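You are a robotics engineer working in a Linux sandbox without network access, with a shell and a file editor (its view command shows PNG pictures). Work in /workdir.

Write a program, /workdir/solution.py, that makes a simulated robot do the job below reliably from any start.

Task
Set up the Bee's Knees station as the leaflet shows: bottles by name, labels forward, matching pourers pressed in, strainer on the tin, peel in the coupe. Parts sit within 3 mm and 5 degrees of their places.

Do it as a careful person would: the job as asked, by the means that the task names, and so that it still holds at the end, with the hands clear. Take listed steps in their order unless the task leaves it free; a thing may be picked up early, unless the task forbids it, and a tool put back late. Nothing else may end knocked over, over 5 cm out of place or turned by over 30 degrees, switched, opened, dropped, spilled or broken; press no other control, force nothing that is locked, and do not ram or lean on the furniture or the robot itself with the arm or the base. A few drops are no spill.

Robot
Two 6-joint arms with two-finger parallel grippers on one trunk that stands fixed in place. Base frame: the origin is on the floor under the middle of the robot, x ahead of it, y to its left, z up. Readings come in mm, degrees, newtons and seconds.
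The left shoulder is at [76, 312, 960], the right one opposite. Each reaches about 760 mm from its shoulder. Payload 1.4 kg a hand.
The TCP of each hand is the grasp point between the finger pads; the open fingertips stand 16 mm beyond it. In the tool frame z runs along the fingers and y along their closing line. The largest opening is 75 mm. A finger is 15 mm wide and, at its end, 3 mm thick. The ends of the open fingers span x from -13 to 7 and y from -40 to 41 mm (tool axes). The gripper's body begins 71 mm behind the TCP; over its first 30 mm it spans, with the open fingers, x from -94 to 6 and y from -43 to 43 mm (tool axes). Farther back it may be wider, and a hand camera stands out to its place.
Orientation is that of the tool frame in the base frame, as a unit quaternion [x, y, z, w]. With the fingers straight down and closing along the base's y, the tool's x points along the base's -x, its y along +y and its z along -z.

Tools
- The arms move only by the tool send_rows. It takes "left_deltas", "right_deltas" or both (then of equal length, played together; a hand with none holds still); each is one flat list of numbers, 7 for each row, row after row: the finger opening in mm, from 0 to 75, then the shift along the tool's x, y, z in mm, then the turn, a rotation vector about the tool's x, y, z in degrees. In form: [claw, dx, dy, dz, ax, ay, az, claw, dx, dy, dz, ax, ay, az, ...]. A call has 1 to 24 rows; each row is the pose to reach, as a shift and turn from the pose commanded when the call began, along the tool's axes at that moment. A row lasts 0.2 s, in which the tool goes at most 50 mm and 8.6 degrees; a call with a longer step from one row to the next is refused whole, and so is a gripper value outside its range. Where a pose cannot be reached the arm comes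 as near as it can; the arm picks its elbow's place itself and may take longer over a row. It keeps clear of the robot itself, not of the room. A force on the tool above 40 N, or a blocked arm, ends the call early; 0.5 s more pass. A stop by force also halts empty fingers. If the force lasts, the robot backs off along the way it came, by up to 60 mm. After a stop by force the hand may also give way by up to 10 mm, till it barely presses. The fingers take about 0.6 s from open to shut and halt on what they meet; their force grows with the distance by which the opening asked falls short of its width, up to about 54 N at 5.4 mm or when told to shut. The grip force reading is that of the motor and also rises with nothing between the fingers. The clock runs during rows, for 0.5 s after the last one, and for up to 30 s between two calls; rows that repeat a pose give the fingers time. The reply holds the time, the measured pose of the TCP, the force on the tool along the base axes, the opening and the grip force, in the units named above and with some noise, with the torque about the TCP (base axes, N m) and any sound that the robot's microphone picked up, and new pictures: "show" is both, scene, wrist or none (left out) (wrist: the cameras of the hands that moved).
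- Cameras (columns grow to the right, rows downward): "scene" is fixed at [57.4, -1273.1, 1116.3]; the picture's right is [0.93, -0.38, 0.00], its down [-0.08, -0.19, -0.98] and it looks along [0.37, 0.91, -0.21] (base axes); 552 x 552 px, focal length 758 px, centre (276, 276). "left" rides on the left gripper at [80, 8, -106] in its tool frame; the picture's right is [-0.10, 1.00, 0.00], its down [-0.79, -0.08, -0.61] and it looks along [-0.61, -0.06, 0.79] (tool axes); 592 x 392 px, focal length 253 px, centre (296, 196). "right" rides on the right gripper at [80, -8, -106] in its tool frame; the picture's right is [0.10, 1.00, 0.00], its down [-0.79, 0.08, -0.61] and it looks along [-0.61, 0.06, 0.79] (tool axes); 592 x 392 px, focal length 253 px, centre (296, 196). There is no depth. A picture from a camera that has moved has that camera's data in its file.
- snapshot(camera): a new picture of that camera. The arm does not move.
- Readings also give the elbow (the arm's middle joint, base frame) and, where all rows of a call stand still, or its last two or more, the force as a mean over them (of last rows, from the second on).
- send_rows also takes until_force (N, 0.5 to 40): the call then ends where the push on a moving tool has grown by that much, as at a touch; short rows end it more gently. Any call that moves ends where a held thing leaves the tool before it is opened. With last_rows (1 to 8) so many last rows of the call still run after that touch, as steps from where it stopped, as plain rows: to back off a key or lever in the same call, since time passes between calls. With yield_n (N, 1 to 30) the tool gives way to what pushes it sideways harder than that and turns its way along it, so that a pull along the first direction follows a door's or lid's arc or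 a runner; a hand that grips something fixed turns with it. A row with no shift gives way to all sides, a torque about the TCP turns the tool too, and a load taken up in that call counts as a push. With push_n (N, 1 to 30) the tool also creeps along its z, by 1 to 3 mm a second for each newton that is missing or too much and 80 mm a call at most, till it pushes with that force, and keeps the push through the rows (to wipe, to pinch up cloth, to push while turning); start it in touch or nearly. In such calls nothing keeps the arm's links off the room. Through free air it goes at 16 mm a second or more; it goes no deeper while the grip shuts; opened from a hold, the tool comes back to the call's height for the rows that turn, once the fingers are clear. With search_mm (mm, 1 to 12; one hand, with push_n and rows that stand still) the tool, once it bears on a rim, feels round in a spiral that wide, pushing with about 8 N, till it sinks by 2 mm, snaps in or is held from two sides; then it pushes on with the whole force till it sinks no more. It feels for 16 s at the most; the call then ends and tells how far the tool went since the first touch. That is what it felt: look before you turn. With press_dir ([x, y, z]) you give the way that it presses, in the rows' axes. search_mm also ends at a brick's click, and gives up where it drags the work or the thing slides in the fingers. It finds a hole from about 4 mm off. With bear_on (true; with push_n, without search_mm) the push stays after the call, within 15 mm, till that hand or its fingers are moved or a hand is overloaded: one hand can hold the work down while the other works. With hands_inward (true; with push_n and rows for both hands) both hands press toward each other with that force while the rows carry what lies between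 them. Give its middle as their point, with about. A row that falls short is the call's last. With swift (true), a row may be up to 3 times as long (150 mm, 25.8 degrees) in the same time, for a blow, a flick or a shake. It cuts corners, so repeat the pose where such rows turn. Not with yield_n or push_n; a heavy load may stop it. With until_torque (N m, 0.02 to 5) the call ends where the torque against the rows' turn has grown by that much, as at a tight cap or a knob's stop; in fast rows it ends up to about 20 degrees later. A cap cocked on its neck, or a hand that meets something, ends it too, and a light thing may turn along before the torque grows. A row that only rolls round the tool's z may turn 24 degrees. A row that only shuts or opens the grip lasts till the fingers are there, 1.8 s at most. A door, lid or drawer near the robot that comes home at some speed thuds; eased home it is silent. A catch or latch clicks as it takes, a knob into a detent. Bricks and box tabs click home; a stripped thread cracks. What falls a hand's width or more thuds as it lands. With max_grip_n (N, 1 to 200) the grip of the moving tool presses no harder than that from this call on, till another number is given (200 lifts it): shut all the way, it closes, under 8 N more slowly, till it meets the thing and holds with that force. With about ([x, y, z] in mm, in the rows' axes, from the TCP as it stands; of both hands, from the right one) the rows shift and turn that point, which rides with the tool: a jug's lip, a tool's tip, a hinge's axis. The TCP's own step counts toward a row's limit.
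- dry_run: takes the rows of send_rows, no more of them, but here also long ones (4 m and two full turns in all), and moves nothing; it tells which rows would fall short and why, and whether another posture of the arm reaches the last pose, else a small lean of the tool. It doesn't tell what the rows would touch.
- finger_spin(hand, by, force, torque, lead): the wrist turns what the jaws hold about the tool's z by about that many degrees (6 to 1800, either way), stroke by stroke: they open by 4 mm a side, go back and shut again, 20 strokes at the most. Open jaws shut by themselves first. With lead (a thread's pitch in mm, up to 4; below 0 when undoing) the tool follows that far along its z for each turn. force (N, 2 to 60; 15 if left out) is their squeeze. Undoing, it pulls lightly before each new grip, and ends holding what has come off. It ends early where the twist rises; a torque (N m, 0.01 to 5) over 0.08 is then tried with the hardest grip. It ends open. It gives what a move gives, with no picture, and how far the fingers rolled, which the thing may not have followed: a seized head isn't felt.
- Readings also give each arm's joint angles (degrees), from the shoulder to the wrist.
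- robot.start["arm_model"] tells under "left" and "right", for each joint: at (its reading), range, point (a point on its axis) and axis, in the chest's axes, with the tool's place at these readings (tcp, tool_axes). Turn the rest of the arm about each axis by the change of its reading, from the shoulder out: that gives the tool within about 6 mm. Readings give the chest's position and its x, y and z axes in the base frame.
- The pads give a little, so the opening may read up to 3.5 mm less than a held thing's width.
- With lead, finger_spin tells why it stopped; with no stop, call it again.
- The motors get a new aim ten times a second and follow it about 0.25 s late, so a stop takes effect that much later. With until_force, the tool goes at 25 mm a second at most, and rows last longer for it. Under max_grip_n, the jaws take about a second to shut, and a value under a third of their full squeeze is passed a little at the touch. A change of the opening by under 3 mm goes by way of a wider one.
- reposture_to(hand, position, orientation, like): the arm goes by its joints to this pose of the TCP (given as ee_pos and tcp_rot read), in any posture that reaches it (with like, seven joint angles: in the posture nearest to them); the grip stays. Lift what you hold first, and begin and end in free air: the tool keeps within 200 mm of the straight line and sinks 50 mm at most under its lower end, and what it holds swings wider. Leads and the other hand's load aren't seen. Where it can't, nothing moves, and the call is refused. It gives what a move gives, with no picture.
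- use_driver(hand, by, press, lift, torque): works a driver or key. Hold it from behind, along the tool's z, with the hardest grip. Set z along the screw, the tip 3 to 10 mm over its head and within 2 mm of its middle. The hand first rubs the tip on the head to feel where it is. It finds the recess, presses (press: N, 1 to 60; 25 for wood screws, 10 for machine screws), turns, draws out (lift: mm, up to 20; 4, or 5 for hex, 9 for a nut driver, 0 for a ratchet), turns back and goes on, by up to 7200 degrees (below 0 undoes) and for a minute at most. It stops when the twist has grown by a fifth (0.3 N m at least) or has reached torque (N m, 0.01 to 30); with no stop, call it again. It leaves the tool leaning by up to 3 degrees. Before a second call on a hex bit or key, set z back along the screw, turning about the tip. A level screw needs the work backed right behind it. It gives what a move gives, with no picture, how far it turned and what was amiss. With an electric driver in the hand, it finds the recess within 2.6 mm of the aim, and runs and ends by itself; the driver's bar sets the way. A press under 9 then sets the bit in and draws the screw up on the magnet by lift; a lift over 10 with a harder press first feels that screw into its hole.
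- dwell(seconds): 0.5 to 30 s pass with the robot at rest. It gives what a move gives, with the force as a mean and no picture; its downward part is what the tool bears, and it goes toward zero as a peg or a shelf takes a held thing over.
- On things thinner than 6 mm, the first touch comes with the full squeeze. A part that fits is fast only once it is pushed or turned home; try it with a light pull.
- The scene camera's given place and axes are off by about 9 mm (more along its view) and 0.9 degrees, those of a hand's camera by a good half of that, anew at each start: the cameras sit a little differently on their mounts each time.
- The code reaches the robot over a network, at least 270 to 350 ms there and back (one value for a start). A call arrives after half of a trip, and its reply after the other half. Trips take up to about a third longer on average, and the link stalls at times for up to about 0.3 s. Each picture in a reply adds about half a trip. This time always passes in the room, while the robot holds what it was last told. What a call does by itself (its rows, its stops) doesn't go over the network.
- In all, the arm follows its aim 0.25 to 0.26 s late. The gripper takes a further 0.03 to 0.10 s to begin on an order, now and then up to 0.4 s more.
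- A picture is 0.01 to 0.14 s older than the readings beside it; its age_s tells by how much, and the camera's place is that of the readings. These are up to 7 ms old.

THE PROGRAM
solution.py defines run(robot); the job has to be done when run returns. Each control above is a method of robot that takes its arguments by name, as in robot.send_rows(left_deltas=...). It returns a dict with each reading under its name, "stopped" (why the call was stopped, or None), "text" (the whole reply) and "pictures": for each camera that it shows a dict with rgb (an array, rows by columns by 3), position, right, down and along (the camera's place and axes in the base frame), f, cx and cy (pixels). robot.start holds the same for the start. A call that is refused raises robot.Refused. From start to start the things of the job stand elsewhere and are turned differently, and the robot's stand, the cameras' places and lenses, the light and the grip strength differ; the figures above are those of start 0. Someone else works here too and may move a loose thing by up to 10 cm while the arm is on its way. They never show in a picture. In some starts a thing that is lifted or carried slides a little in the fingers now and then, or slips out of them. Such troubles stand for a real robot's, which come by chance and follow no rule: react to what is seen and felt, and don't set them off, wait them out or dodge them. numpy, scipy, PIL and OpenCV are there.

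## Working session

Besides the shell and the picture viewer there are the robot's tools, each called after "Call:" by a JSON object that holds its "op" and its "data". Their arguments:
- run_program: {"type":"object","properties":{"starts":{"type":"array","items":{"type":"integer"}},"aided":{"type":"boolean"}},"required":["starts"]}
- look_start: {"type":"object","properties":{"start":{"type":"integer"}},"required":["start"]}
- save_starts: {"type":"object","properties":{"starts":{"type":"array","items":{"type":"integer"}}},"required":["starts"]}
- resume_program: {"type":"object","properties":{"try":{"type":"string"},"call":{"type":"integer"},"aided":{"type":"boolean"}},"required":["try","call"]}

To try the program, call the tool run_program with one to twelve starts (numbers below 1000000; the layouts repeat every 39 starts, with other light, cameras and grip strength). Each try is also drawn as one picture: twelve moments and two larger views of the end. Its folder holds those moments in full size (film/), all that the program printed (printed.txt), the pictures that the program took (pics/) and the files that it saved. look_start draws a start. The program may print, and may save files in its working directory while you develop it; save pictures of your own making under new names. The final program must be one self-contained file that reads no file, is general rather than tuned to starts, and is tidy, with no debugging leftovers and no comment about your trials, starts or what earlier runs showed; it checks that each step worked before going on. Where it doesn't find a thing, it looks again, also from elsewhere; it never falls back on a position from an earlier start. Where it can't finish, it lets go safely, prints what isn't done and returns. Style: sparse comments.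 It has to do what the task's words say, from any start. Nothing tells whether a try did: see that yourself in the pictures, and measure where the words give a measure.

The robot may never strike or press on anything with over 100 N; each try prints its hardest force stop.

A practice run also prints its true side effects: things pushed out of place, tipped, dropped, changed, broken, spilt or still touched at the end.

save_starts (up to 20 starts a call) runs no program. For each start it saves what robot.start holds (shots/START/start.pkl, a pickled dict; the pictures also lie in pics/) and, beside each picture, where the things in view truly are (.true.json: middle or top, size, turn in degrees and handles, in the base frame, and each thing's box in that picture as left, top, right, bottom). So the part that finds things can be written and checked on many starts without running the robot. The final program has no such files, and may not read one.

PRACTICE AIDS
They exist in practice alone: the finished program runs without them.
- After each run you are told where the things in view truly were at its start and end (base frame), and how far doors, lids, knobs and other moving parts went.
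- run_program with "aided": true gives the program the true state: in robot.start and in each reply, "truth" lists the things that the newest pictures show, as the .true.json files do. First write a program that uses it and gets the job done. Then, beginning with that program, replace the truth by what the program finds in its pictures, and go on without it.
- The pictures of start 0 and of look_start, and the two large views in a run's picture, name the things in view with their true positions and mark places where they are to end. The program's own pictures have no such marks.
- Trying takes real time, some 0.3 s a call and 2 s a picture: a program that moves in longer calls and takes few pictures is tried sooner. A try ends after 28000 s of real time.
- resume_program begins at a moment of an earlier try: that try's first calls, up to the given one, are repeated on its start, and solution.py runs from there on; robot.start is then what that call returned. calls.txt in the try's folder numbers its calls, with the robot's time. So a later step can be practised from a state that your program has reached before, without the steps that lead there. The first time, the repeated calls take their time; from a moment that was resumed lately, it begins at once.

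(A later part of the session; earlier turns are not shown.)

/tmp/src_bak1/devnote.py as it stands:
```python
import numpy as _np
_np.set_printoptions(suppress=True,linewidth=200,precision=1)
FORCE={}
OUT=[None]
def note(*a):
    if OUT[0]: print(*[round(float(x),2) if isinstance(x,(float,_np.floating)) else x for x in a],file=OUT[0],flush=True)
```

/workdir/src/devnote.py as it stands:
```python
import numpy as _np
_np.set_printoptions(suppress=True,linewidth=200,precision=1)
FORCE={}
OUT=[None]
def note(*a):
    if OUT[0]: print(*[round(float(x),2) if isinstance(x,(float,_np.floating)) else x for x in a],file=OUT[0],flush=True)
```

```bash
cd /workdir && cat src/scene.py
```

```text
from arm import *
# ---------------------------------------------------------------- planning

Grasp = namedtuple("Grasp", "pose opening width")
Move = namedtuple("Move", "thing arm grasp place cost")
FAR = 40.0
TURNS = pose(R=rot("z", np.arange(0, 360, 10)))


def backed(T, distance):
    """A grasp drawn back, half upward and half along the fingers."""
    return pose(distance * unit(UP - T[..., :3, 2])) @ T


def shortest_way(nodes, tips, free):
    """Leads from the first node to the second. Edges are tried as needed; those near a blocked one grow dearer."""
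    along = tips - tips[:, None]
    length = norm(along) + 2 * distance.cdist(nodes[:, 3:], nodes[:, 3:])
    cost, good = length + 60, np.zeros(length.shape, bool)
    for _ in range(90):
        before = csgraph.dijkstra(np.where(good, length + 30, cost), indices=1, return_predecessors=True)[1]
        if before[0] < 0:
            break
        way = [0]
        while way[-1] != 1:
            i, j = way[-1], before[way[-1]]
            share = np.linspace(0, 1, int(length[i, j] / 14) + 3)
            blocked = [] if good[i, j] else share[~free(nodes[i] + np.outer(share, nodes[j] - nodes[i]))]
            if len(blocked):
                spot = tips[i] + np.median(blocked) * along[i, j] - tips[:, None]
                foot = ((spot * along).sum(2) / (norm(along) ** 2 + 1)).clip(0, 1)[..., None] * along
                cost += 200 * np.exp(-(norm(spot - foot) / 45) ** 2)
                cost[i, j] = cost[j, i] = np.inf
                break
            good[i, j] = good[j, i] = True
            way.append(j)
        else:
            return way
    return None


class Scene:
    """The things on the table as far as they are known, and where the arms can go among them."""
    TRUNK, MAST = ((0, 0, 400), (160, 420, 460)), 45.0
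    SPAN, WALL = 640.0, 110.0

    def __init__(self, arms, things):
        self.arms, self.things = arms, {thing.name: thing for thing in things}
        self.floor, self.front, self.outline = TABLE + Bottle.HEIGHT, 520.0, np.zeros((0, 2))
        self.hazards = {}

    def other(self, arm):
        return next(a for a in self.arms if a is not arm)

    def known(self, *but):
        return [t for t in self.things.values() if t.pose is not None and t not in but]

    def keep_off(self, thing):
        """Keeps the arms above all places that a thing may have got to."""
        half = thing.shape.half
        self.hazards[thing] = thing.middle()[:2], 100 + half[:2].max(), TABLE + 2 * half[2] + 6

    def over_table(self, points):
        p = apply(inv(self.things["leaflet"].pose), points)
        return (np.abs(p[..., 0]) < self.SPAN - 110) & (p[..., 1] > -460)

    def gaps(self, points, radii, things, floor):
        gap = points[..., 2] - floor
        leaflet, flat = self.things["leaflet"].pose, points.reshape(-1, 3)
        if leaflet is None:
            gap = np.minimum(gap, self.front - points[..., 0])
        else:
            p = apply(inv(leaflet), points)
            gap = np.minimum(gap, np.minimum(self.WALL - p[..., 1], np.maximum(self.SPAN - np.abs(p[..., 0]), p[..., 2] - 180)))
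        low, high = flat.min(0), flat.max(0)
        for thing in things:
            if box_gap(thing.middle(), (low + high) / 2, (high - low) / 2) < norm(thing.shape.half) + FAR + np.max(radii):
                gap = np.minimum(gap, thing.gap(points, FAR + radii))
        return np.minimum(gap - radii, FAR)

    def clearance(self, arm, q, tool, width, things, carrying=False):
        """The centres and radii of the arm's spheres and of its load's, and the room around each."""
        points, radii = arm_spheres(arm.hand, q, tool, width)
        upper_arm = list(zip(np.moveaxis(points, -2, 0), radii))[-6:]
        points, radii = points[..., :-6, :], radii[:-6]
        outer = np.arange(len(radii)) < HAND + 5
        if carrying:
            skin = apply(tool @ arm.hold, arm.held.shape.skin())
            n = skin.shape[-2]
            points, radii, outer = np.concatenate([points, skin], -2), np.r_[radii, [2.0] * n], np.r_[outer, [True] * n]
        trunk = np.minimum(box_gap(points, *self.TRUNK), norm(points[..., :2]) - self.MAST)
        for centre, radius in upper_arm:
            trunk = np.minimum(trunk, norm(points - centre[..., None, :]) - radius)
        gap = np.minimum(self.gaps(points, radii, things, self.floor), np.where(outer, trunk - radii, FAR))
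        for centre, radius, top in self.hazards.values():
            gap = np.minimum(gap, points[..., 2] - radii - top + 2 * np.maximum(norm(points[..., :2] - centre) - radius, 0))
        return points, radii, gap

    def room_to_move(self, arm, q, width):
        points, radii, gap = self.clearance(arm, q, arm.tool(q), width, self.known(arm.held), arm.held is not None)
        other = self.other(arm).spheres()[2 * len(FINGER):]
        apart = distance.cdist(points.reshape(-1, 3), other[:, :3]) - other[:, 3]
        return points, np.minimum(gap, apart.min(1).reshape(gap.shape) - radii - 15)

    def route(self, arm, goal):
        """Nodes of a free way to the joint angles goal."""
        ends, width = np.array([arm.q, goal]), arm.width if arm.held else arm.claw
        end_points, end_gaps = self.room_to_move(arm, ends, width)
        low, high = np.minimum(LOW + 1, ends.min(0) - 0.1), np.maximum(HIGH - 1, ends.max(0) + 0.1)
        a, b = to_chart(ends)

        def free(u, margin):
            q = from_chart(u)
            points, gap = self.room_to_move(arm, q, width)
            needed = (end_gaps[:, None] - 2 + margin / 120 * norm(points - end_points[:, None])).min(0)
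            return (gap >= np.minimum(needed, margin)).all(1) & ((q > low) & (q < high)).all(1)

        for margin, n in ((24, 0), (24, 30), (20, 80), (14, 80), (9, 120)):
            wrist, m = 0 if arm.held else 15, 6 * n + 1
            T = links(arm.hand, from_chart(a + np.outer(RNG.uniform(-0.7, 1.7, m).clip(0, 1), b - a)))[-1]
            aside = RNG.normal((-40, 0, 130, 0, 0, 0), (70, 60, 70, wrist, wrist, 20), (m, 6)) * RNG.uniform(0.2, 1.4, (m, 1))
            q, room = ik(arm.hand, nudge(T, aside))
            extra = to_chart(np.vstack([q[room > 1], goal]))
            nodes = np.vstack([a, b, extra[free(extra, margin)][:n]])
            way = shortest_way(nodes, links(arm.hand, from_chart(nodes))[-1][:, :3, 3], lambda u: free(u, margin))
            if way:
                note("  route", arm.hand, margin, len(way))
                return nodes[way]
        raise Trouble(f"the {arm.hand} arm has no free way")

    def vantage(self, arm, points, reach, dislike, ignore=(), worth=None):
        """Joint angles, best first, from which the hand's camera sees the points from about that far."""
        worth = np.full(len(points), 2.5 / len(points)) if worth is None else worth
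        n, centre = 5000, worth @ points / worth.sum()
        heading = bearing(centre - shoulder(arm.hand)) + RNG.uniform(-110, 110, n)
        R = aim(heading, RNG.uniform(-30, 70, n), RNG.normal(0, 22, n))
        far = RNG.uniform(0, 1.0, n)
        ray = unit(np.c_[RNG.uniform(-0.65, 0.65, n), RNG.uniform(-0.55, -0.1, n), np.ones(n)])
        T = pose(centre, R) @ pose(-apply(arm.mount(), ray * reach * np.exp(far)[:, None]))
        q, room = arm.solve(T, 1)
        q, cameras, far = q[room > 3], T[room > 3] @ arm.mount(), far[room > 3]
        x, y, z = np.moveaxis(apply(inv(cameras), points), -1, 0)
        framed = (np.abs(x) < 1.1 * z) & (y > -0.74 * z) & (y < np.minimum(np.abs(x) - 0.15 * z, 0.4 * z))
        cost = far + dislike(unit(cameras[:, :3, 3] - centre), q) + np.abs(q - arm.q).max(1) / 600 - framed @ worth
        order = np.argsort(cost)[:700]
        if len(order):
            order = order[self.room_to_move(arm, q[order], 0.0)[1].min(1) > 25][:60]
        if not len(order):
            raise Trouble(f"the {arm.hand} camera has no place to look from")
        things, spheres = self.known(*ignore), self.other(arm).spheres()
        for i in order:
            cost[i] += (framed[i] & ~in_sight(points, cameras[i, :3, 3], spheres, things)) @ worth
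        return q[order[np.argsort(cost[order])]]

    def ease(self, arm, thing, T, opening):
        """The cost of taking or leaving a thing with the tool at poses T; infinite where that cannot be done."""
        cost, things = np.zeros(len(T)), self.known(thing)
        cost[(T[:, 2, 2] > 0.1) | (ik(arm.hand, T)[1] < -6)] = np.inf
        shape = thing.shape
        for poses in (T, backed(T, shape.approach), raised(T, shape.lift), backed(T, shape.approach / 3)):
            alive = np.flatnonzero(cost < np.inf)
            if len(alive):
                q, room = arm.solve(poses[alive], 1)
                gap = self.clearance(arm, q, poses[alive], opening, things)[2]
                gap = np.minimum(np.minimum(gap[:, :TIPS].min(1) + 8.5, gap[:, TIPS:2 * len(FINGER)].min(1) + 4),
                                 gap[:, 2 * len(FINGER):].min(1))
                cost[alive] += np.where((room > 3) & (gap > 8), 1.5 * np.exp(-gap.clip(0) / 8) + 0.7 * np.exp(-room.clip(0) / 6), np.inf)
        return cost

    def grasp_costs(self, thing, places):
        """The cost of each arm's each grasp for the thing at each of some places."""
        columns = []
        for grasps, opening, _, _ in thing.shape.grasps():
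            T = (places[:, None] @ grasps).reshape(-1, 4, 4)
            key = np.round(T.reshape(-1, 16) @ np.sin(np.arange(1.0, 17) ** 2), 6)
            _, first, again = np.unique(key, return_index=True, return_inverse=True)
            columns.append([self.ease(arm, thing, T[first], opening)[again].reshape(len(places), -1) for arm in self.arms])
        return np.concatenate(columns, 2).swapaxes(0, 1).reshape(len(places), -1)

    def free_spots(self, thing):
        """Places on the table, among the things that stand on it, where a thing can be set down."""
        feet = np.vstack([apply(t.pose, t.shape.skin())[:, :2] for t in self.known()] + [self.outline])
        self.outline = cv2.convexHull(feet.astype(np.float32))[:, 0]
        low, high = self.outline.min(0), self.outline.max(0)
        spots = np.column_stack(grid(np.arange(low[0], high[0], 20), np.arange(low[1], high[1], 20), TABLE + 5))
        inside = np.array([cv2.pointPolygonTest(self.outline, (float(x), float(y)), True) for x, y, _ in spots])
        room = np.min([t.gap(spots, 0) for t in self.known(thing)], 0) - thing.shape.half[1]
        room = np.minimum(np.minimum(room, inside + 10), 60) - norm(spots[:, :2] - (400, 0)) / 40
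        kept = []
        for i in np.argsort(-room)[:(room > 10).sum()]:
            if all(norm(spots[i] - other) > 70 for other in kept):
                kept.append(spots[i])
        return [pose(spot - 5 * UP) for spot in kept[:30]]

    def stops(self, thing):
        """Groups of poses, with a cost, at which a thing can wait for another grasp."""
        spots = [(T, 0.0) for T in self.free_spots(thing)]
        holder, others = self.things["holder"], self.known(thing)
        if isinstance(thing.shape, Pourer):
            spots = [(T, 6.0) for T, _ in spots]
            if holder.pose is not None:
                spots += [(holder.pose @ pose([0, y, Holder.SEAT]), 0.0) for y in Holder.HOLES]
                others.remove(holder)
        for spot, cost in spots:
            places = spot @ TURNS
            skin = apply(places, thing.shape.skin())
            places = places[np.min([t.gap(skin, FAR).min(1) for t in others], 0) > 12]
            if len(places):
                yield places, cost

    def next_move(self, thing, goals):
        """The first of at most three moves that bring a thing to a goal; its cost is infinite if there are none."""
        families = thing.shape.grasps()
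        grasps = [Grasp(G, opening, width) for family, opening, width, _ in families for G in family]
        own = np.tile(np.concatenate([cost for _, _, _, cost in families]), (2, 1))
        for arm, grasp in thing.shunned:
            unlike = norm(offset(grasp.pose, np.array([g.pose for g in grasps])))
            own[self.arms.index(arm)] += 1.5 * np.exp(-(unlike / 35) ** 2)
        own = own.ravel()
        start = self.grasp_costs(thing, thing.pose[None])[0] + own
        places, table = goals, self.grasp_costs(thing, goals)
        stops = list(self.stops(thing)) if (start + table).min() > 5 and start.min() < np.inf else []
        if stops:
            between, end = np.vstack([p for p, _ in stops]), table
            there = np.vstack([self.grasp_costs(thing, p) + cost / 2 for p, cost in stops])
            a, b, via = thing.pose[:3, 3], goals[0, :3, 3], between[:, :3, 3]
            toll = 4 + (norm(via - a) + norm(via - b) - norm(a - b) + 0.3 * norm(via - b)) / 400
            for _ in range(2):
                table = np.vstack([end, there + ((there + own + table.min(0)).min(1) + toll)[:, None]])
            places = np.vstack([goals, between])
        total = start + table
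        place, choice = np.unravel_index(total.argmin(), total.shape)
        note(" plan", thing.name, "cost", total[place, choice], start[choice], table[place, choice])
        return Move(thing, self.arms[choice // len(grasps)], grasps[choice % len(grasps)], places[place], total[place, choice])
```

```bash
cd /workdir && cat src/geo.py src/shapes.py
```

```text
"""Sets up the Bee's Knees station in the leaflet's order. Lengths are in mm, angles in degrees."""
import contextlib
import itertools
from collections import namedtuple

import cv2
import numpy as np
from scipy import ndimage
from scipy.optimize import linear_sum_assignment
from scipy.sparse import csgraph
from scipy.spatial import distance
from scipy.spatial.transform import Rotation as Rot

RNG = np.random.default_rng(0)
RAD = np.pi / 180
UP = np.array([0.0, 0.0, 1.0])
DOWN = np.diag([-1.0, 1.0, -1.0])
TABLE = 740.0
from devnote import *


class Trouble(Exception):
    """A step did not work out."""


class Slip(Trouble):
    """A thing has left the fingers."""


# ---------------------------------------------------------------- poses

def rot(axis, deg):
    a = np.asarray(deg, float) * RAD
    i, j, k = {"x": (1, 2, 0), "y": (2, 0, 1), "z": (0, 1, 2)}[axis]
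    R = np.zeros(a.shape + (3, 3))
    R[..., i, i] = R[..., j, j] = np.cos(a)
    R[..., j, i], R[..., i, j], R[..., k, k] = np.sin(a), -np.sin(a), 1.0
    return R


def rotvec(v):
    return Rot.from_rotvec(v, degrees=True).as_matrix()


def logrot(R):
    return Rot.from_matrix(R).as_rotvec(degrees=True)


def pose(p=(0.0, 0.0, 0.0), R=np.eye(3)):
    p = np.asarray(p, float)
    T = np.zeros(np.broadcast_shapes(p.shape[:-1], R.shape[:-2]) + (4, 4))
    T[..., :3, :3], T[..., :3, 3], T[..., 3, 3] = R, p, 1.0
    return T


def inv(T):
    R = np.swapaxes(T[..., :3, :3], -1, -2)
    return pose(-(R @ T[..., :3, 3:])[..., 0], R)


def apply(T, pts):
    pts = np.asarray(pts, float)
    return pts @ np.swapaxes(T[..., :3, :3], -1, -2) + (T[:3, 3] if T.ndim == 2 else T[..., None, :3, 3])


def nudge(T, x):
    """Shifts a pose and turns it about its own origin, both along the base axes."""
    return pose(T[..., :3, 3] + x[..., :3], rotvec(x[..., 3:]) @ T[..., :3, :3])


def offset(A, B):
    """The nudge that leads from A to B."""
    return np.concatenate([B[..., :3, 3] - A[..., :3, 3],
                           logrot(B[..., :3, :3] @ np.swapaxes(A[..., :3, :3], -1, -2))], -1)


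def raised(T, dz):
    return pose([0, 0, dz]) @ T


def norm(v):
    return np.sqrt(np.einsum("...i,...i", v, v))


def unit(v):
    return v / np.maximum(norm(v), 1e-9)[..., None]


def wrap(deg, period=360.0):
    return (deg + period / 2) % period - period / 2


def bearing(v):
    return np.arctan2(v[..., 1], v[..., 0]) / RAD


def yaw_of(T):
    return bearing(T[..., :3, 0])


def lean_of(T):
    return np.arccos(np.clip(T[..., 2, 2], -1, 1)) / RAD


def aim(yaw, tilt=0.0, bank=0.0):
    """Fingers down, then raised by tilt toward the heading yaw and banked to its left."""
    return rot("z", yaw) @ rot("x", bank) @ rot("y", -np.asarray(tilt)) @ DOWN


def grid(*axes):
    return [a.ravel() for a in np.meshgrid(*axes, indexing="ij")]


def spread(*sigmas):
    return np.diag(np.square(sigmas) + 1e-6)


# ---------------------------------------------------------------- kinematics

SIDE = {"left": 1.0, "right": -1.0}
UPPER, FORE, FORE_BEND = 264.0, np.hypot(245.0, 60.0), np.arctan2(60.0, 245.0)
LOW = np.array([-148.0, -88.0, 22.0, -88.0, -88.0, -118.0])
HIGH = np.array([148.0, 118.0, 162.0, 88.0, 88.0, 118.0])
CHAIN = (((0, 0, 0), "z", 0), ((20, 0, 0), "y", 0), ((0, 0, 264), "y", 90),
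         ((245, 0, 60), "y", 90), ((0, 0, -74), "x", 0), ((0, 0, -35.3), "z", 0))
FLANGE = pose([-44, 0, -131], DOWN)
MASSES = ((1, 1.5, (0, 0, 132)), (2, 1.0, (122, 0, 50)), (3, 0.45, (20, 0, -50)),
          (4, 0.35, (0, 0, 0)), (5, 0.7, (-10, 0, -30)))


def shoulder(hand):
    return np.array([60.0, 300.0 * SIDE[hand], 960.0])


def links(hand, q):
    """The frames of the six links and of the tool."""
    T, out = pose(shoulder(hand)), []
    for j, (p, axis, zero) in enumerate(CHAIN):
        T = T @ pose(p, rot(axis, q[..., j] - zero))
        out.append(T)
    return out + [T @ FLANGE]


def ik(hand, T):
    """Joint angles for tool poses, and the room that is left to the joints' ends and to full stretch."""
    R = T[..., :3, :3]
    w = T[..., :3, 3] - 166.3 * R[..., 2] - 44.0 * R[..., 0] - shoulder(hand)
    a = np.arctan2(w[..., 1], w[..., 0])
    M = rot("z", -a / RAD) @ R @ DOWN
    pitch = np.arctan2(M[..., 0, 2], M[..., 2, 2])
    bend = -np.arcsin(np.clip(M[..., 1, 2], -1, 1))
    roll = np.arctan2(M[..., 1, 0], M[..., 1, 1])
    r = np.hypot(w[..., 0], w[..., 1]) + 74.0 * np.sin(pitch) - 20.0
    z = w[..., 2] + 74.0 * np.cos(pitch)
    d = np.hypot(r, z)
    knee = np.arccos(np.clip((d * d - UPPER ** 2 - FORE ** 2) / (2 * UPPER * FORE), -1, 1))
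    q2 = np.arctan2(r, z) - np.arctan2(FORE * np.sin(knee), UPPER + FORE * np.cos(knee))
    q3 = knee + FORE_BEND
    q = np.stack([a, q2, q3, pitch + np.pi - q2 - q3, bend, roll], -1) / RAD
    return q, np.minimum(np.minimum(q - LOW, HIGH - q).min(-1), (UPPER + FORE - d) / 2)


def gravity_torque(hand, q, load):
    frames, torque = links(hand, q), np.zeros(q.shape)
    for k, mass, centre in MASSES + ((6, load, (0, 0, 0)),):
        p = (frames[k] @ np.append(centre, 1.0))[..., :3]
        for j in range(1, min(k, 5) + 1):
            axis, lever = frames[j][..., :3, "xyz".index(CHAIN[j][1])], p - frames[j][..., :3, 3]
            torque[..., j] += 9.81e-3 * mass * (axis[..., 1] * lever[..., 0] - axis[..., 0] * lever[..., 1])
    return torque
from geo import *
# ---------------------------------------------------------------- shapes

ANY, LIGHTER = np.zeros(3), np.ones(3) / 3
AROUND = np.arange(0.0, 360, 10)


def edge_rows(points, normals, contrast=ANY, weight=1.0):
    """Edge points: place, normal of the sight plane, colour change along it (zero for any), weight."""
    n = len(points)
    return np.c_[points, unit(normals), np.broadcast_to(contrast, (n, 3)), np.broadcast_to(weight, n)]


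def crease(curve, eye, contrast=ANY, weight=1.0, facing=(-2, 2), radius=0.0):
    """Edges of a curve where it faces the eye that much; with a radius, one side of a tube around it."""
    P, along, out = curve
    ray = unit(eye - P)
    m = unit(np.cross(along, ray))
    m *= np.where((m * out).sum(1) < 0, -1.0, 1.0)[:, None]
    face = (ray * out).sum(1)
    return edge_rows(P + np.reshape(radius, (-1, 1)) * m, m, contrast, weight)[(face > facing[0]) & (face < facing[1])]


def tube(curve, eye, radius, weight=1.0):
    return np.vstack([crease(curve, eye, ANY, weight, radius=s * radius) for s in (1, -1)])


def squircle(angle, p):
    """Support distance and point, at a normal's angle, of a unit section that is round for p = 2, square for 1."""
    u = np.stack([np.cos(angle), np.sin(angle)], -1)
    p = np.broadcast_to(p, np.shape(angle))[..., None]
    s = (np.abs(u) ** p).sum(-1, keepdims=True) ** (1 / p)
    return s[..., 0], np.sign(u) * (np.abs(u) / s) ** (p - 1)


def ring(r, z, n=32, centre=(0, 0), p=2.0, inward=False):
    a = (np.arange(n) + 0.5) * 2 * np.pi / n
    u = np.c_[np.cos(a), np.sin(a), np.zeros(n)]
    out = unit(np.sign(u) * np.abs(u) ** (1 / (p - 1)))
    P = np.c_[r * squircle(bearing(out) * RAD, p)[1] + centre, np.full(n, z)]
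    return P, np.cross(UP, out), -out if inward else out


def strokes(corners, normal=UP, step=8.0, closed=True):
    """Points along a polygon that runs counterclockwise about the normal."""
    corners, parts = np.array(corners, float), []
    for a, b in zip(corners, np.roll(corners, -1, 0) if closed else corners[1:]):
        n = max(2, round(norm(b - a) / step))
        parts.append(np.c_[a + np.outer((np.arange(n) + 0.7) / (n + 0.4), b - a), np.tile(unit(b - a), (n, 1))])
    parts = np.vstack(parts)
    return parts[:, :3], parts[:, 3:], np.cross(parts[:, 3:], normal)


def oblong(x, y, a, b, z, step=8.0, inward=False):
    return strokes([(x - a, y - b, z), (x + a, y - b, z), (x + a, y + b, z), (x - a, y + b, z)],
                   -UP if inward else UP, step)


def contour(profile, heights, eye, contrast=ANY, weight=1.0):
    """Silhouette of a turned profile of rows (r, z) or (r, z, p)."""
    profile, z = np.array(profile, float), np.tile(heights, 2).astype(float)
    side = np.repeat([1.0, -1.0], len(heights))

    def section(angle, at):
        r = np.interp(at, profile[:, 1], profile[:, 0])
        s, xy = squircle(angle, np.interp(at, profile[:, 1], profile[:, 2]) if profile.shape[1] > 2 else 2.0)
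        return r * s, r[:, None] * xy

    toward = bearing(eye) * RAD
    angle = toward + side * np.pi / 2
    for _ in range(3 if profile.shape[1] > 2 else 1):
        high, low = section(angle, z + 1)[0], section(angle, z - 1)[0]
        slope = (high - low) / 2
        cos = ((high + low) / 2 + slope * (eye[2] - z)) / max(norm(eye[:2]), 1e-3)
        angle = toward + side * np.arccos(np.clip(cos, -1, 1))
    rows = edge_rows(np.c_[section(angle, z)[1], z], np.c_[np.cos(angle), np.sin(angle), -slope], contrast, weight)
    return rows[np.abs(cos) < 0.9]


def past_disc(rows, eye, r, z):
    """The edge points that a level disc does not hide."""
    share = (z - rows[:, 2]) / (eye[2] - rows[:, 2] + 1e-9)
    return rows[(share < 1e-3) | (share > 1) | (norm(rows[:, :2] + share[:, None] * (eye[:2] - rows[:, :2])) > r)]


def box_gap(p, centre, half):
    d = np.abs(p - centre) - half
    return norm(np.maximum(d, 0)) + np.minimum(np.maximum(np.maximum(d[..., 0], d[..., 1]), d[..., -1]), 0)


class Turned:
    """Signed distance to an outline of rows (r, z) that is turned about z."""

    def __init__(self, outline):
        inside = np.zeros((800, 300), np.uint8)
        cv2.fillPoly(inside, [np.int32(np.round((np.array(outline)[:, :2] + (0, 100)) * 2))], 1)
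        self.table = (cv2.distanceTransform(1 - inside, cv2.DIST_L2, 0)
                      - cv2.distanceTransform(inside, cv2.DIST_L2, 0)) / 2

    def __call__(self, p):
        r, z = np.hypot(p[..., 0], p[..., 1]) * 2 + 0.5, p[..., 2] * 2 + 200.5
        return self.table[np.clip(z, 0, 799).astype(int), np.minimum(r, 299).astype(int)]


def hollow(profile, wall, floor):
    return [(0, 0)] + profile + [(r - wall, z) for r, z in profile[::-1] if z > floor] + [(0, floor)]


def pinches(heading, tilt, lowest, x=0.0, aside=0.0, bank=0.0, pad=(0, 0, 9)):
    """Tool poses with the pads over (x, 0), or aside of it along the closing line, and the fingertips that low."""
    R = aim(heading, tilt, bank)
    T = pose(np.c_[x - aside * np.sin(heading * RAD), aside * np.cos(heading * RAD), 0 * heading], R) @ inv(pose(pad))
    T[:, 2, 3] += lowest - apply(T, [(7, 0, 16), (-7, 0, 16)])[..., 2].min(1)
    return T


class Shape:
    """A rigid part whose origin is the middle of its foot.

    It gives edges(eye), gap(points) and grasps(): families of (tool poses, opening, width held, costs)."""
    bounds = ((0, 0, 0), (0, 0, 0))
    round, period = False, 360
    outline, size_error = None, 0.006
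    mass, squeeze, push = 0.0, 200, 3.0
    approach, lift, hover, depth = 60.0, 32.0, 22.0, 14.0
    steep, slack = 0.5, 3.5

    def __init__(self):
        low, high = np.array(self.bounds, float)
        self.middle, self.half = (low + high) / 2, (high - low) / 2
        self.skin_points = None

    def skin(self):
        """Points all over the surface."""
        if self.skin_points is None:
            p = np.stack(grid(*[np.arange(a, b + 0.1, 1.5) for a, b in zip(*self.bounds)]), 1)
            p = p[np.abs(self.gap(p)) < 1.0]
            p = p[np.argsort(-norm(p - self.middle))]
            self.skin_points = p[np.unique(np.floor(p / 13), axis=0, return_index=True)[1]]
        return self.skin_points


class ShutFingers(Shape):
    size_error = 0.0
    OUTLINE = np.array([(8.9, 1.05, 15), (8.9, 3.7, 0), (8.9, 6.2, -14), (8.9, 11.05, -26), (8.9, 16.25, -38)])

    def edges(self, eye):
        return np.vstack([crease(strokes(self.OUTLINE * (1, s, 1), (-s, 0, 0), 4, False), eye, weight=0.3) for s in (1, -1)])


class Board(Shape):
    bounds = ((-150, -100, 0), (150, 100, 24))
    TOP, FLOOR, BACK, FRONT, PLATES = 24.0, 10.0, 56.0, -50.0, 12.0
    COLUMNS, RADII = (-95.0, 0.0, 95.0), (30.1, 21.3, 35.3)
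    INKS = ((0.6, -0.6, 0.0), (-0.3, -0.4, 0.5), (-0.6, 0.0, 0.4))
    outline, size_error = oblong(0, 0, 150, 100, TOP, 12), 0.0

    def __init__(self):
        super().__init__()
        self.curves = [(self.outline, LIGHTER, 1.0, (-2, 0)), (self.outline, -LIGHTER, 1.0, (0.15, 2)),
                       (oblong(0, 0, 150, 100, 0, 12), LIGHTER, 0.7, (0.15, 2))]
        for z, contrast, weight in ((self.TOP, -LIGHTER, 1.0), (self.FLOOR, LIGHTER, 0.4)):
            walls = [oblong(x, self.BACK, 27.5, 27.5, z, 9, True) for x in self.COLUMNS]
            walls += [ring(r, z, 24, (x, self.FRONT), inward=True) for x, r in zip(self.COLUMNS, self.RADII)]
            self.curves.append(([np.vstack(w) for w in zip(*walls)], contrast, weight, (0.3, 2)))
        self.curves += [(oblong(x, self.PLATES, 34.2, 8.9, self.TOP, 10), ink, 0.6, (-2, 2))
                        for x, ink in zip(self.COLUMNS, self.INKS)]

    def edges(self, eye):
        return np.vstack([crease(curve, eye, *rest) for curve, *rest in self.curves])

    def gap(self, p):
        i = np.clip(np.round(p[..., 0] / 95) + 1, 0, 2).astype(int)
        x = p[..., 0] - np.take(self.COLUMNS, i)
        pocket = np.minimum(np.maximum(np.abs(x), np.abs(p[..., 1] - self.BACK)) - 27.5,
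                            np.hypot(x, p[..., 1] - self.FRONT) - np.take(self.RADII, i))
        return np.maximum(box_gap(p, self.middle, self.half), -np.maximum(pocket, self.FLOOR - p[..., 2]))


class Holder(Shape):
    bounds = ((-25, -95, 0), (25, 95, 24))
    HOLES, SEAT = (-70.0, 0.0, 70.0), 6.0
    outline, period = oblong(0, 0, 25, 95, 24), 180

    def edges(self, eye):
        return np.vstack([crease(self.outline, eye, LIGHTER, facing=(-2, 0)),
                          crease(oblong(0, 0, 25, 95, 0), eye, LIGHTER, facing=(0, 2))])

    def gap(self, p):
        hole = np.hypot(p[..., 0], wrap(p[..., 1], 70.0)) - 10.5
        return np.maximum(box_gap(p, self.middle, self.half), -hole)


class Leaflet(Shape):
    bounds = ((-210, -97, 0), (210, 97, 266))
    FACE = pose([0, -96, 3], rot("x", 62))

    def edges(self, eye):
        def on_face(corners, **how):
            return strokes(apply(self.FACE, corners), self.FACE[:3, 2], 14, **how)
        sides = [on_face(c, closed=False) for c in ([(210, 0, 0), (210, 297, 0), (-210, 297, 0), (-210, 0, 0)],
                                                    [(-210, 0, 0), (210, 0, 0)])]
        return np.vstack([crease(sides[0], eye), crease(sides[1], eye, -LIGHTER)])

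    def gap(self, p):
        face = apply(inv(self.FACE), p)[..., 2]
        back = (p[..., 1] - 97 + 0.19 * p[..., 2]) * 0.98
        return np.maximum(box_gap(p, self.middle, self.half), np.maximum(face, back))


class Bottle(Shape):
    bounds = ((-27, -27, 0), (27, 27, 170))
    mass = 0.4
    HEIGHT, FACE = 170.0, 26.5
    LABEL = (17.1, 29.8, 55.3, 73.2)
    PROFILE = [(25.9, 0, 1.26), (25.9, 85, 1.26), (24.2, 97, 1.32), (20.9, 112, 1.57), (17.5, 125, 1.85),
               (15.3, 136, 2.0), (14.5, 146, 2.0), (14.5, 165, 2.0), (15.1, 167, 2.0), (15.1, 170, 2.0)]
    LIQUID = (23.9, 79.5)
    LIP = (13.4, 169.3, 1.4)
    outline, period = ring(*LIP[:2]), 90
    turned = Turned([(0, 0, 0)] + PROFILE + [(0, 170, 0)])

    def __init__(self, ink, liquid):
        """Takes the tints of the label's band and of the liquid. Faces holds the odds of each to bear the label."""
        super().__init__()
        self.ink, self.liquid, self.faces = np.array(ink), np.array(liquid), np.zeros(4)

    def edges(self, eye):
        rows = [contour(self.PROFILE, np.arange(8, 84, 5), eye),
                contour(self.PROFILE, np.arange(90, 162, 6), eye, weight=0.6),
                tube(ring(*self.LIP[:2], 20), eye, self.LIP[2], 0.8),
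                crease(ring(*self.LIQUID, 32, p=1.25), eye, weight=0.4),
                crease(ring(25.0, 0.7, 32, p=1.25), eye, weight=0.4, facing=(0.1, 2))]
        if self.faces[0] > 0.5 and unit(eye - (0, -self.FACE, 52))[1] < -0.25:
            a, low, mid, high = self.LABEL
            y, out = -self.FACE, (0, -1, 0)
            frame = strokes([(-a, y, low), (a, y, low), (a, y, high), (-a, y, high)], out, 4)
            band = strokes([(-a, y, mid), (a, y, mid)], out, 4, False)
            rows += [crease(frame, eye, weight=2.0), crease(band, eye, LIGHTER, 2.0)]
        return np.vstack(rows)

    def gap(self, p):
        x, y = np.abs(p[..., 0]) + 1e-6, np.abs(p[..., 1])
        n = np.interp(p[..., 2], (85, 130), (5, 2))
        return self.turned(np.stack([(x ** n + y ** n) ** (1 / n), 0 * x, p[..., 2]], -1))

    def grasps(self):
        heading, tilt = grid(AROUND, (0, 15, 30, 45, 55, 65, 75, 85))
        return [(pinches(heading, tilt, 147, pad=(-2, 0, 7)), 60, 30, np.abs(tilt - 45) / 90)]


class Pourer(Shape):
    bounds = ((-18, -15, 0), (15, 15, 83))
    approach, lift, hover, depth = 80.0, 34.0, 26.0, 18.0
    size_error = 0.012
    PLUG = 18.0
    PROFILE = [(8.0, 0), (8.8, 17.9), (15.0, 18), (15.0, 30.7), (12.5, 34.1)]
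    SPOUT = np.array([(0, 34, 5.1), (0, 55, 4.2), (-4.2, 67, 3.45), (-13.9, 81.3, 2.6)])
    turned = Turned([(0, 0)] + PROFILE + [(0, 34)])

    def __init__(self, hue, saturation):
        super().__init__()
        self.colour, self.spot = (hue, saturation), (0, 0, 26)

    def spout(self, z):
        x, height, r = self.SPOUT.T
        return np.stack([np.interp(z, height, x), 0 * z, z], -1), np.interp(z, height, r)

    def edges(self, eye):
        z = np.arange(38, 81, 2.5)
        P, r = self.spout(z)
        along = unit(self.spout(z + 1)[0] - self.spout(z - 1)[0])
        across = np.tile(norm(np.cross(along, unit(eye - P))) > 0.3, 2)
        low, high, top = self.PROFILE[2:]
        x, height, radius = self.SPOUT[-1]
        mouth = [part @ rot("y", np.arcsin(along[-1, 0]) / RAD).T for part in ring(radius, 0, 12)]
        mouth[0] += (x, 0, height)
        rows = np.vstack([tube((P, along, np.cross(along, eye - P)), eye, r)[across],
                          crease(mouth, eye, facing=(-2 if along[-1] @ unit(eye - P[-1]) > 0.3 else 0, 2)),
                          contour(self.PROFILE, [3, 6, 9, 12, 15], eye, LIGHTER, 0.6),
                          contour(self.PROFILE, np.arange(20, 29, 2), eye, weight=1.5),
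                          crease(ring(*low, 28), eye, facing=(-2 if eye[2] < 10 else 0.05, 2)),
                          crease(ring(*high, 28), eye, facing=(-0.75, 0)),
                          crease(ring(*high, 28), eye, weight=0.4, facing=(0, 2)),
                          crease(ring(*top, 20), eye, weight=0.6, facing=(-2, -0.75)),
                          crease(ring(*self.PROFILE[0], 12), eye, weight=0.6, facing=(0.2, 2) if eye[2] > 0 else (-2, 0))])
        return past_disc(past_disc(rows, eye, low[0] - 0.3, low[1] + 0.5), eye, high[0] - 0.3, high[1] - 0.5)

    def gap(self, p):
        centre, r = self.spout(np.clip(p[..., 2], 34, 81))
        return np.minimum(self.turned(p), norm(p - centre) - r)

    def grasps(self):
        heading, tilt = grid(AROUND, (-75, -60, -45, -20, 0, 15, 30, 40, 50, 60, 70, 80))
        on_spout = (np.abs(np.sin(heading * RAD)) > 0.8) & (np.abs(tilt) < 45)
        return [(pinches(heading, tilt, self.PLUG + 2), 52, 29, np.abs(tilt - 35) / 90 + on_spout)]


class Tin(Shape):
    bounds = ((-38, -38, 0), (38, 38, 120))
    round = True
    mass = 0.12
    PROFILE = [(27.6, 0), (37.7, 120)]
    RIM = (37.4, 119.7, 0.7)
    outline = ring(*RIM[:2])
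    gap = Turned([(0, 0)] + PROFILE + [(36, 120), (27, 2), (0, 2)])

    def edges(self, eye):
        return np.vstack([contour(self.PROFILE, np.arange(5, 116, 6), eye), tube(self.outline, eye, self.RIM[2], 0.7),
                          crease(ring(*self.PROFILE[0]), eye, facing=(0.15, 2))])

    def grasps(self):
        heading, tilt, side = grid(AROUND, (0, 15, 30, 45, 55), (1, -1))
        rim = pinches(heading, tilt, 105, 0, 36 * side, -4.3 * side, (-5, 0, 3)), 26, 4, np.abs(tilt - 15) / 60
        heading, tilt = grid(AROUND, (58, 65, 72))
        return [rim, (pinches(heading, tilt, 58), 75, 69, 1.5 + 0 * tilt)]


class Jigger(Shape):
    bounds = ((-24, -24, 0), (24, 24, 93))
    round = True
    mass = 0.06
    PROFILE = [(20.0, 0), (9.5, 35), (8.3, 42), (23.3, 92)]
    RIM = (23.1, 92.3, 0.45)
    outline = ring(*RIM[:2], 24)
    gap = Turned([(0, 0)] + PROFILE + [(22, 92), (8, 44), (0, 44)])

    def edges(self, eye):
        body = np.vstack([contour(self.PROFILE, np.r_[3:33:4, 46:90:4], eye), crease(ring(*self.PROFILE[0], 24), eye, facing=(-0.1, 2))])
        return np.vstack([past_disc(body, eye, *self.RIM[:2]), tube(self.outline, eye, self.RIM[2], 0.7)])

    def grasps(self):
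        heading, tilt = grid(AROUND, (0, 15, 30, 45, 55, 65))
        return [(pinches(heading, tilt, 80, pad=(-2, 0, 6)), 70, 46, np.abs(tilt - 25) / 90)]


class Coupe(Shape):
    bounds = ((-45, -45, 0), (45, 45, 118))
    round = True
    mass, squeeze = 0.12, 25
    PROFILE = [(34.1, 0), (34.1, 2), (10.0, 7), (4.8, 15), (4.8, 56), (7.0, 65), (17.5, 71), (32.5, 81),
               (41.0, 93), (44.7, 106), (44.5, 118)]
    RIM = (43.3, 116.4, 1.4)
    outline = ring(*RIM[:2], 40)
    FLOOR = 68.0
    gap = Turned(hollow(PROFILE, 3, FLOOR))

    def edges(self, eye):
        return np.vstack([tube(self.outline, eye, self.RIM[2]),
                          contour(self.PROFILE, np.r_[18:56:5, 72:114:4], eye, weight=0.5),
                          crease(ring(*self.PROFILE[1]), eye, weight=0.5)])

    def grasps(self):
        heading, tilt, side = grid(AROUND, (0, 15, 30, 45, 55), (1, -1))
        return [(pinches(heading, tilt, 105, aside=42.5 * side, pad=(-5, 0, 3)), 24, 4, np.abs(tilt - 15) / 60)]


class Strainer(Shape):
    bounds = ((-36, -47, 0), (110, 47, 12))
    mass, push = 0.04, 1.5
    hover, depth, slack = 18.0, 10.0, 2.5
    DISC, TOP = 34.0, 11.2
    HANDLE = [(38, -8.2), (101, -10.5), (108.5, -4.5), (108.5, 4.5), (101, 10.5), (38, 8.2)]
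    EAR = (120.0, 36.0, 50.0, 6.0)

    def __init__(self):
        super().__init__()
        disc = ring(self.DISC, self.TOP, 48)
        turn, near, far, half = self.EAR
        a = np.abs(bearing(disc[0]))
        ear = np.array([(near, -half, self.TOP), (far, -half, self.TOP), (far, half, self.TOP), (near, half, self.TOP)])
        curves = [[c[(a > 18) & (np.abs(a - turn) > 14)] for c in disc],
                  strokes([(x, y, self.TOP) for x, y in self.HANDLE], step=5, closed=False)]
        curves += [strokes(ear @ rot("z", s * turn).T, step=4, closed=False) for s in (1, -1)]
        self.outline = [np.vstack(part) for part in zip(*curves)]

    def edges(self, eye):
        return crease(self.outline, eye)

    def gap(self, p):
        ear = np.stack([p[..., 0], np.abs(p[..., 1]), p[..., 2]], -1) @ rot("z", self.EAR[0])
        disc = box_gap(np.stack([np.hypot(p[..., 0], p[..., 1]), p[..., 2]], -1), (0, 5.7), (self.DISC, 5.7))
        return np.minimum(disc, np.minimum(box_gap(p, (70, 0, 10.6), (40, 9, 1)), box_gap(ear, (40, 0, 10.6), (10, 6, 1))))

    def grasps(self):
        heading, tilt, x = grid((0.0, 180.0), (-30, -15, 0, 15, 30, 45), (56, 70))
        return [(pinches(heading, tilt, 3.5, x), 38, 17, np.abs(tilt - 10) / 60 + (x - 56) / 30)]


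class Dish(Shape):
    bounds = ((-32, -32, 0), (32, 32, 8))
    round = True
    FLOOR = 3.5
    outline = ring(32.1, 7.6, 40)
    gap = Turned([(0, 0), (24, 0), (32, 6), (32, 8), (22, FLOOR), (0, FLOOR)])

    def edges(self, eye):
        return crease(self.outline, eye, (0, -0.3, -0.7))


class Peel(Shape):
    """A strip wound about x."""
    bounds = ((-16, -8, 0), (16, 8, 16))
    period, colour, spot = 180, (49, 0.6), (0, 0, 13)
    squeeze, push = 4, 1.0
    approach, lift, hover, depth = 80.0, 70.0, 58.0, 0.0
    steep, slack, size_error = 0.9, 2.5, 0.04
    WIND = (7.35, 12.8, 4.8, 1.7, -272.0, 3.0)
    ZEST = np.array([-0.35, -0.25, 0.6])

    def edges(self, eye):
        r, reach, widest, taper, sweep, phase = self.WIND
        u = np.linspace(-0.97, 0.97, 44)
        a, half = (sweep * u + phase) * RAD, widest - taper * u[:, None] ** 2
        radial, x = np.c_[0 * a, np.sin(a), np.cos(a)], np.tile((1.0, 0, 0), (len(u), 1))
        P, along = reach * u[:, None] * x + r * radial + 8 * UP, unit(reach / (sweep * RAD) * x + r * np.cross(radial, x))
        ray = unit(eye - P)
        face = (radial * ray).sum(1)
        rows = []
        for side in (x, -x):
            through = P + half * side - (2 * r * face / (1.001 - ray[:, 0] ** 2))[:, None] * ray
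            turn = np.arctan2(through[:, 1], through[:, 2] - 8) / RAD - phase - sweep * through[:, 0] / reach
            hidden = (face < 0) & (np.abs(wrap(turn) * reach / sweep) < widest) & (np.abs(through[:, 0]) < self.half[0])
            rows.append(crease((P + half * side, along, side), eye, np.outer(face > 0, self.ZEST))[~hidden])
        for i in np.flatnonzero(face[1:] * face[:-1] < 0):
            share = face[i] / (face[i] - face[i + 1])
            at, out = (v[i] + share * (v[i + 1] - v[i]) for v in (P, radial))
            rows.append(edge_rows(at + 0.5 * out + np.outer((-2.5, 0, 2.5), x[0]), np.tile(out, (3, 1)), self.ZEST, 1.5))
        return np.vstack(rows)

    def gap(self, p):
        return box_gap(np.stack([p[..., 0], np.hypot(p[..., 1], p[..., 2] - 8)], -1), (0, 7.7), (15.5, 0.3))

    def grasps(self):
        heading, tilt = grid((0.0, 180.0), (-15, 0, 10, 20, 30, 40))
        return [(pinches(heading, tilt, 3.0), 24, 15, np.abs(tilt - 5) / 60),
                (pinches(heading + 90, tilt, 3.5), 40, 30, 1.5 + np.abs(tilt - 5) / 60)]
```

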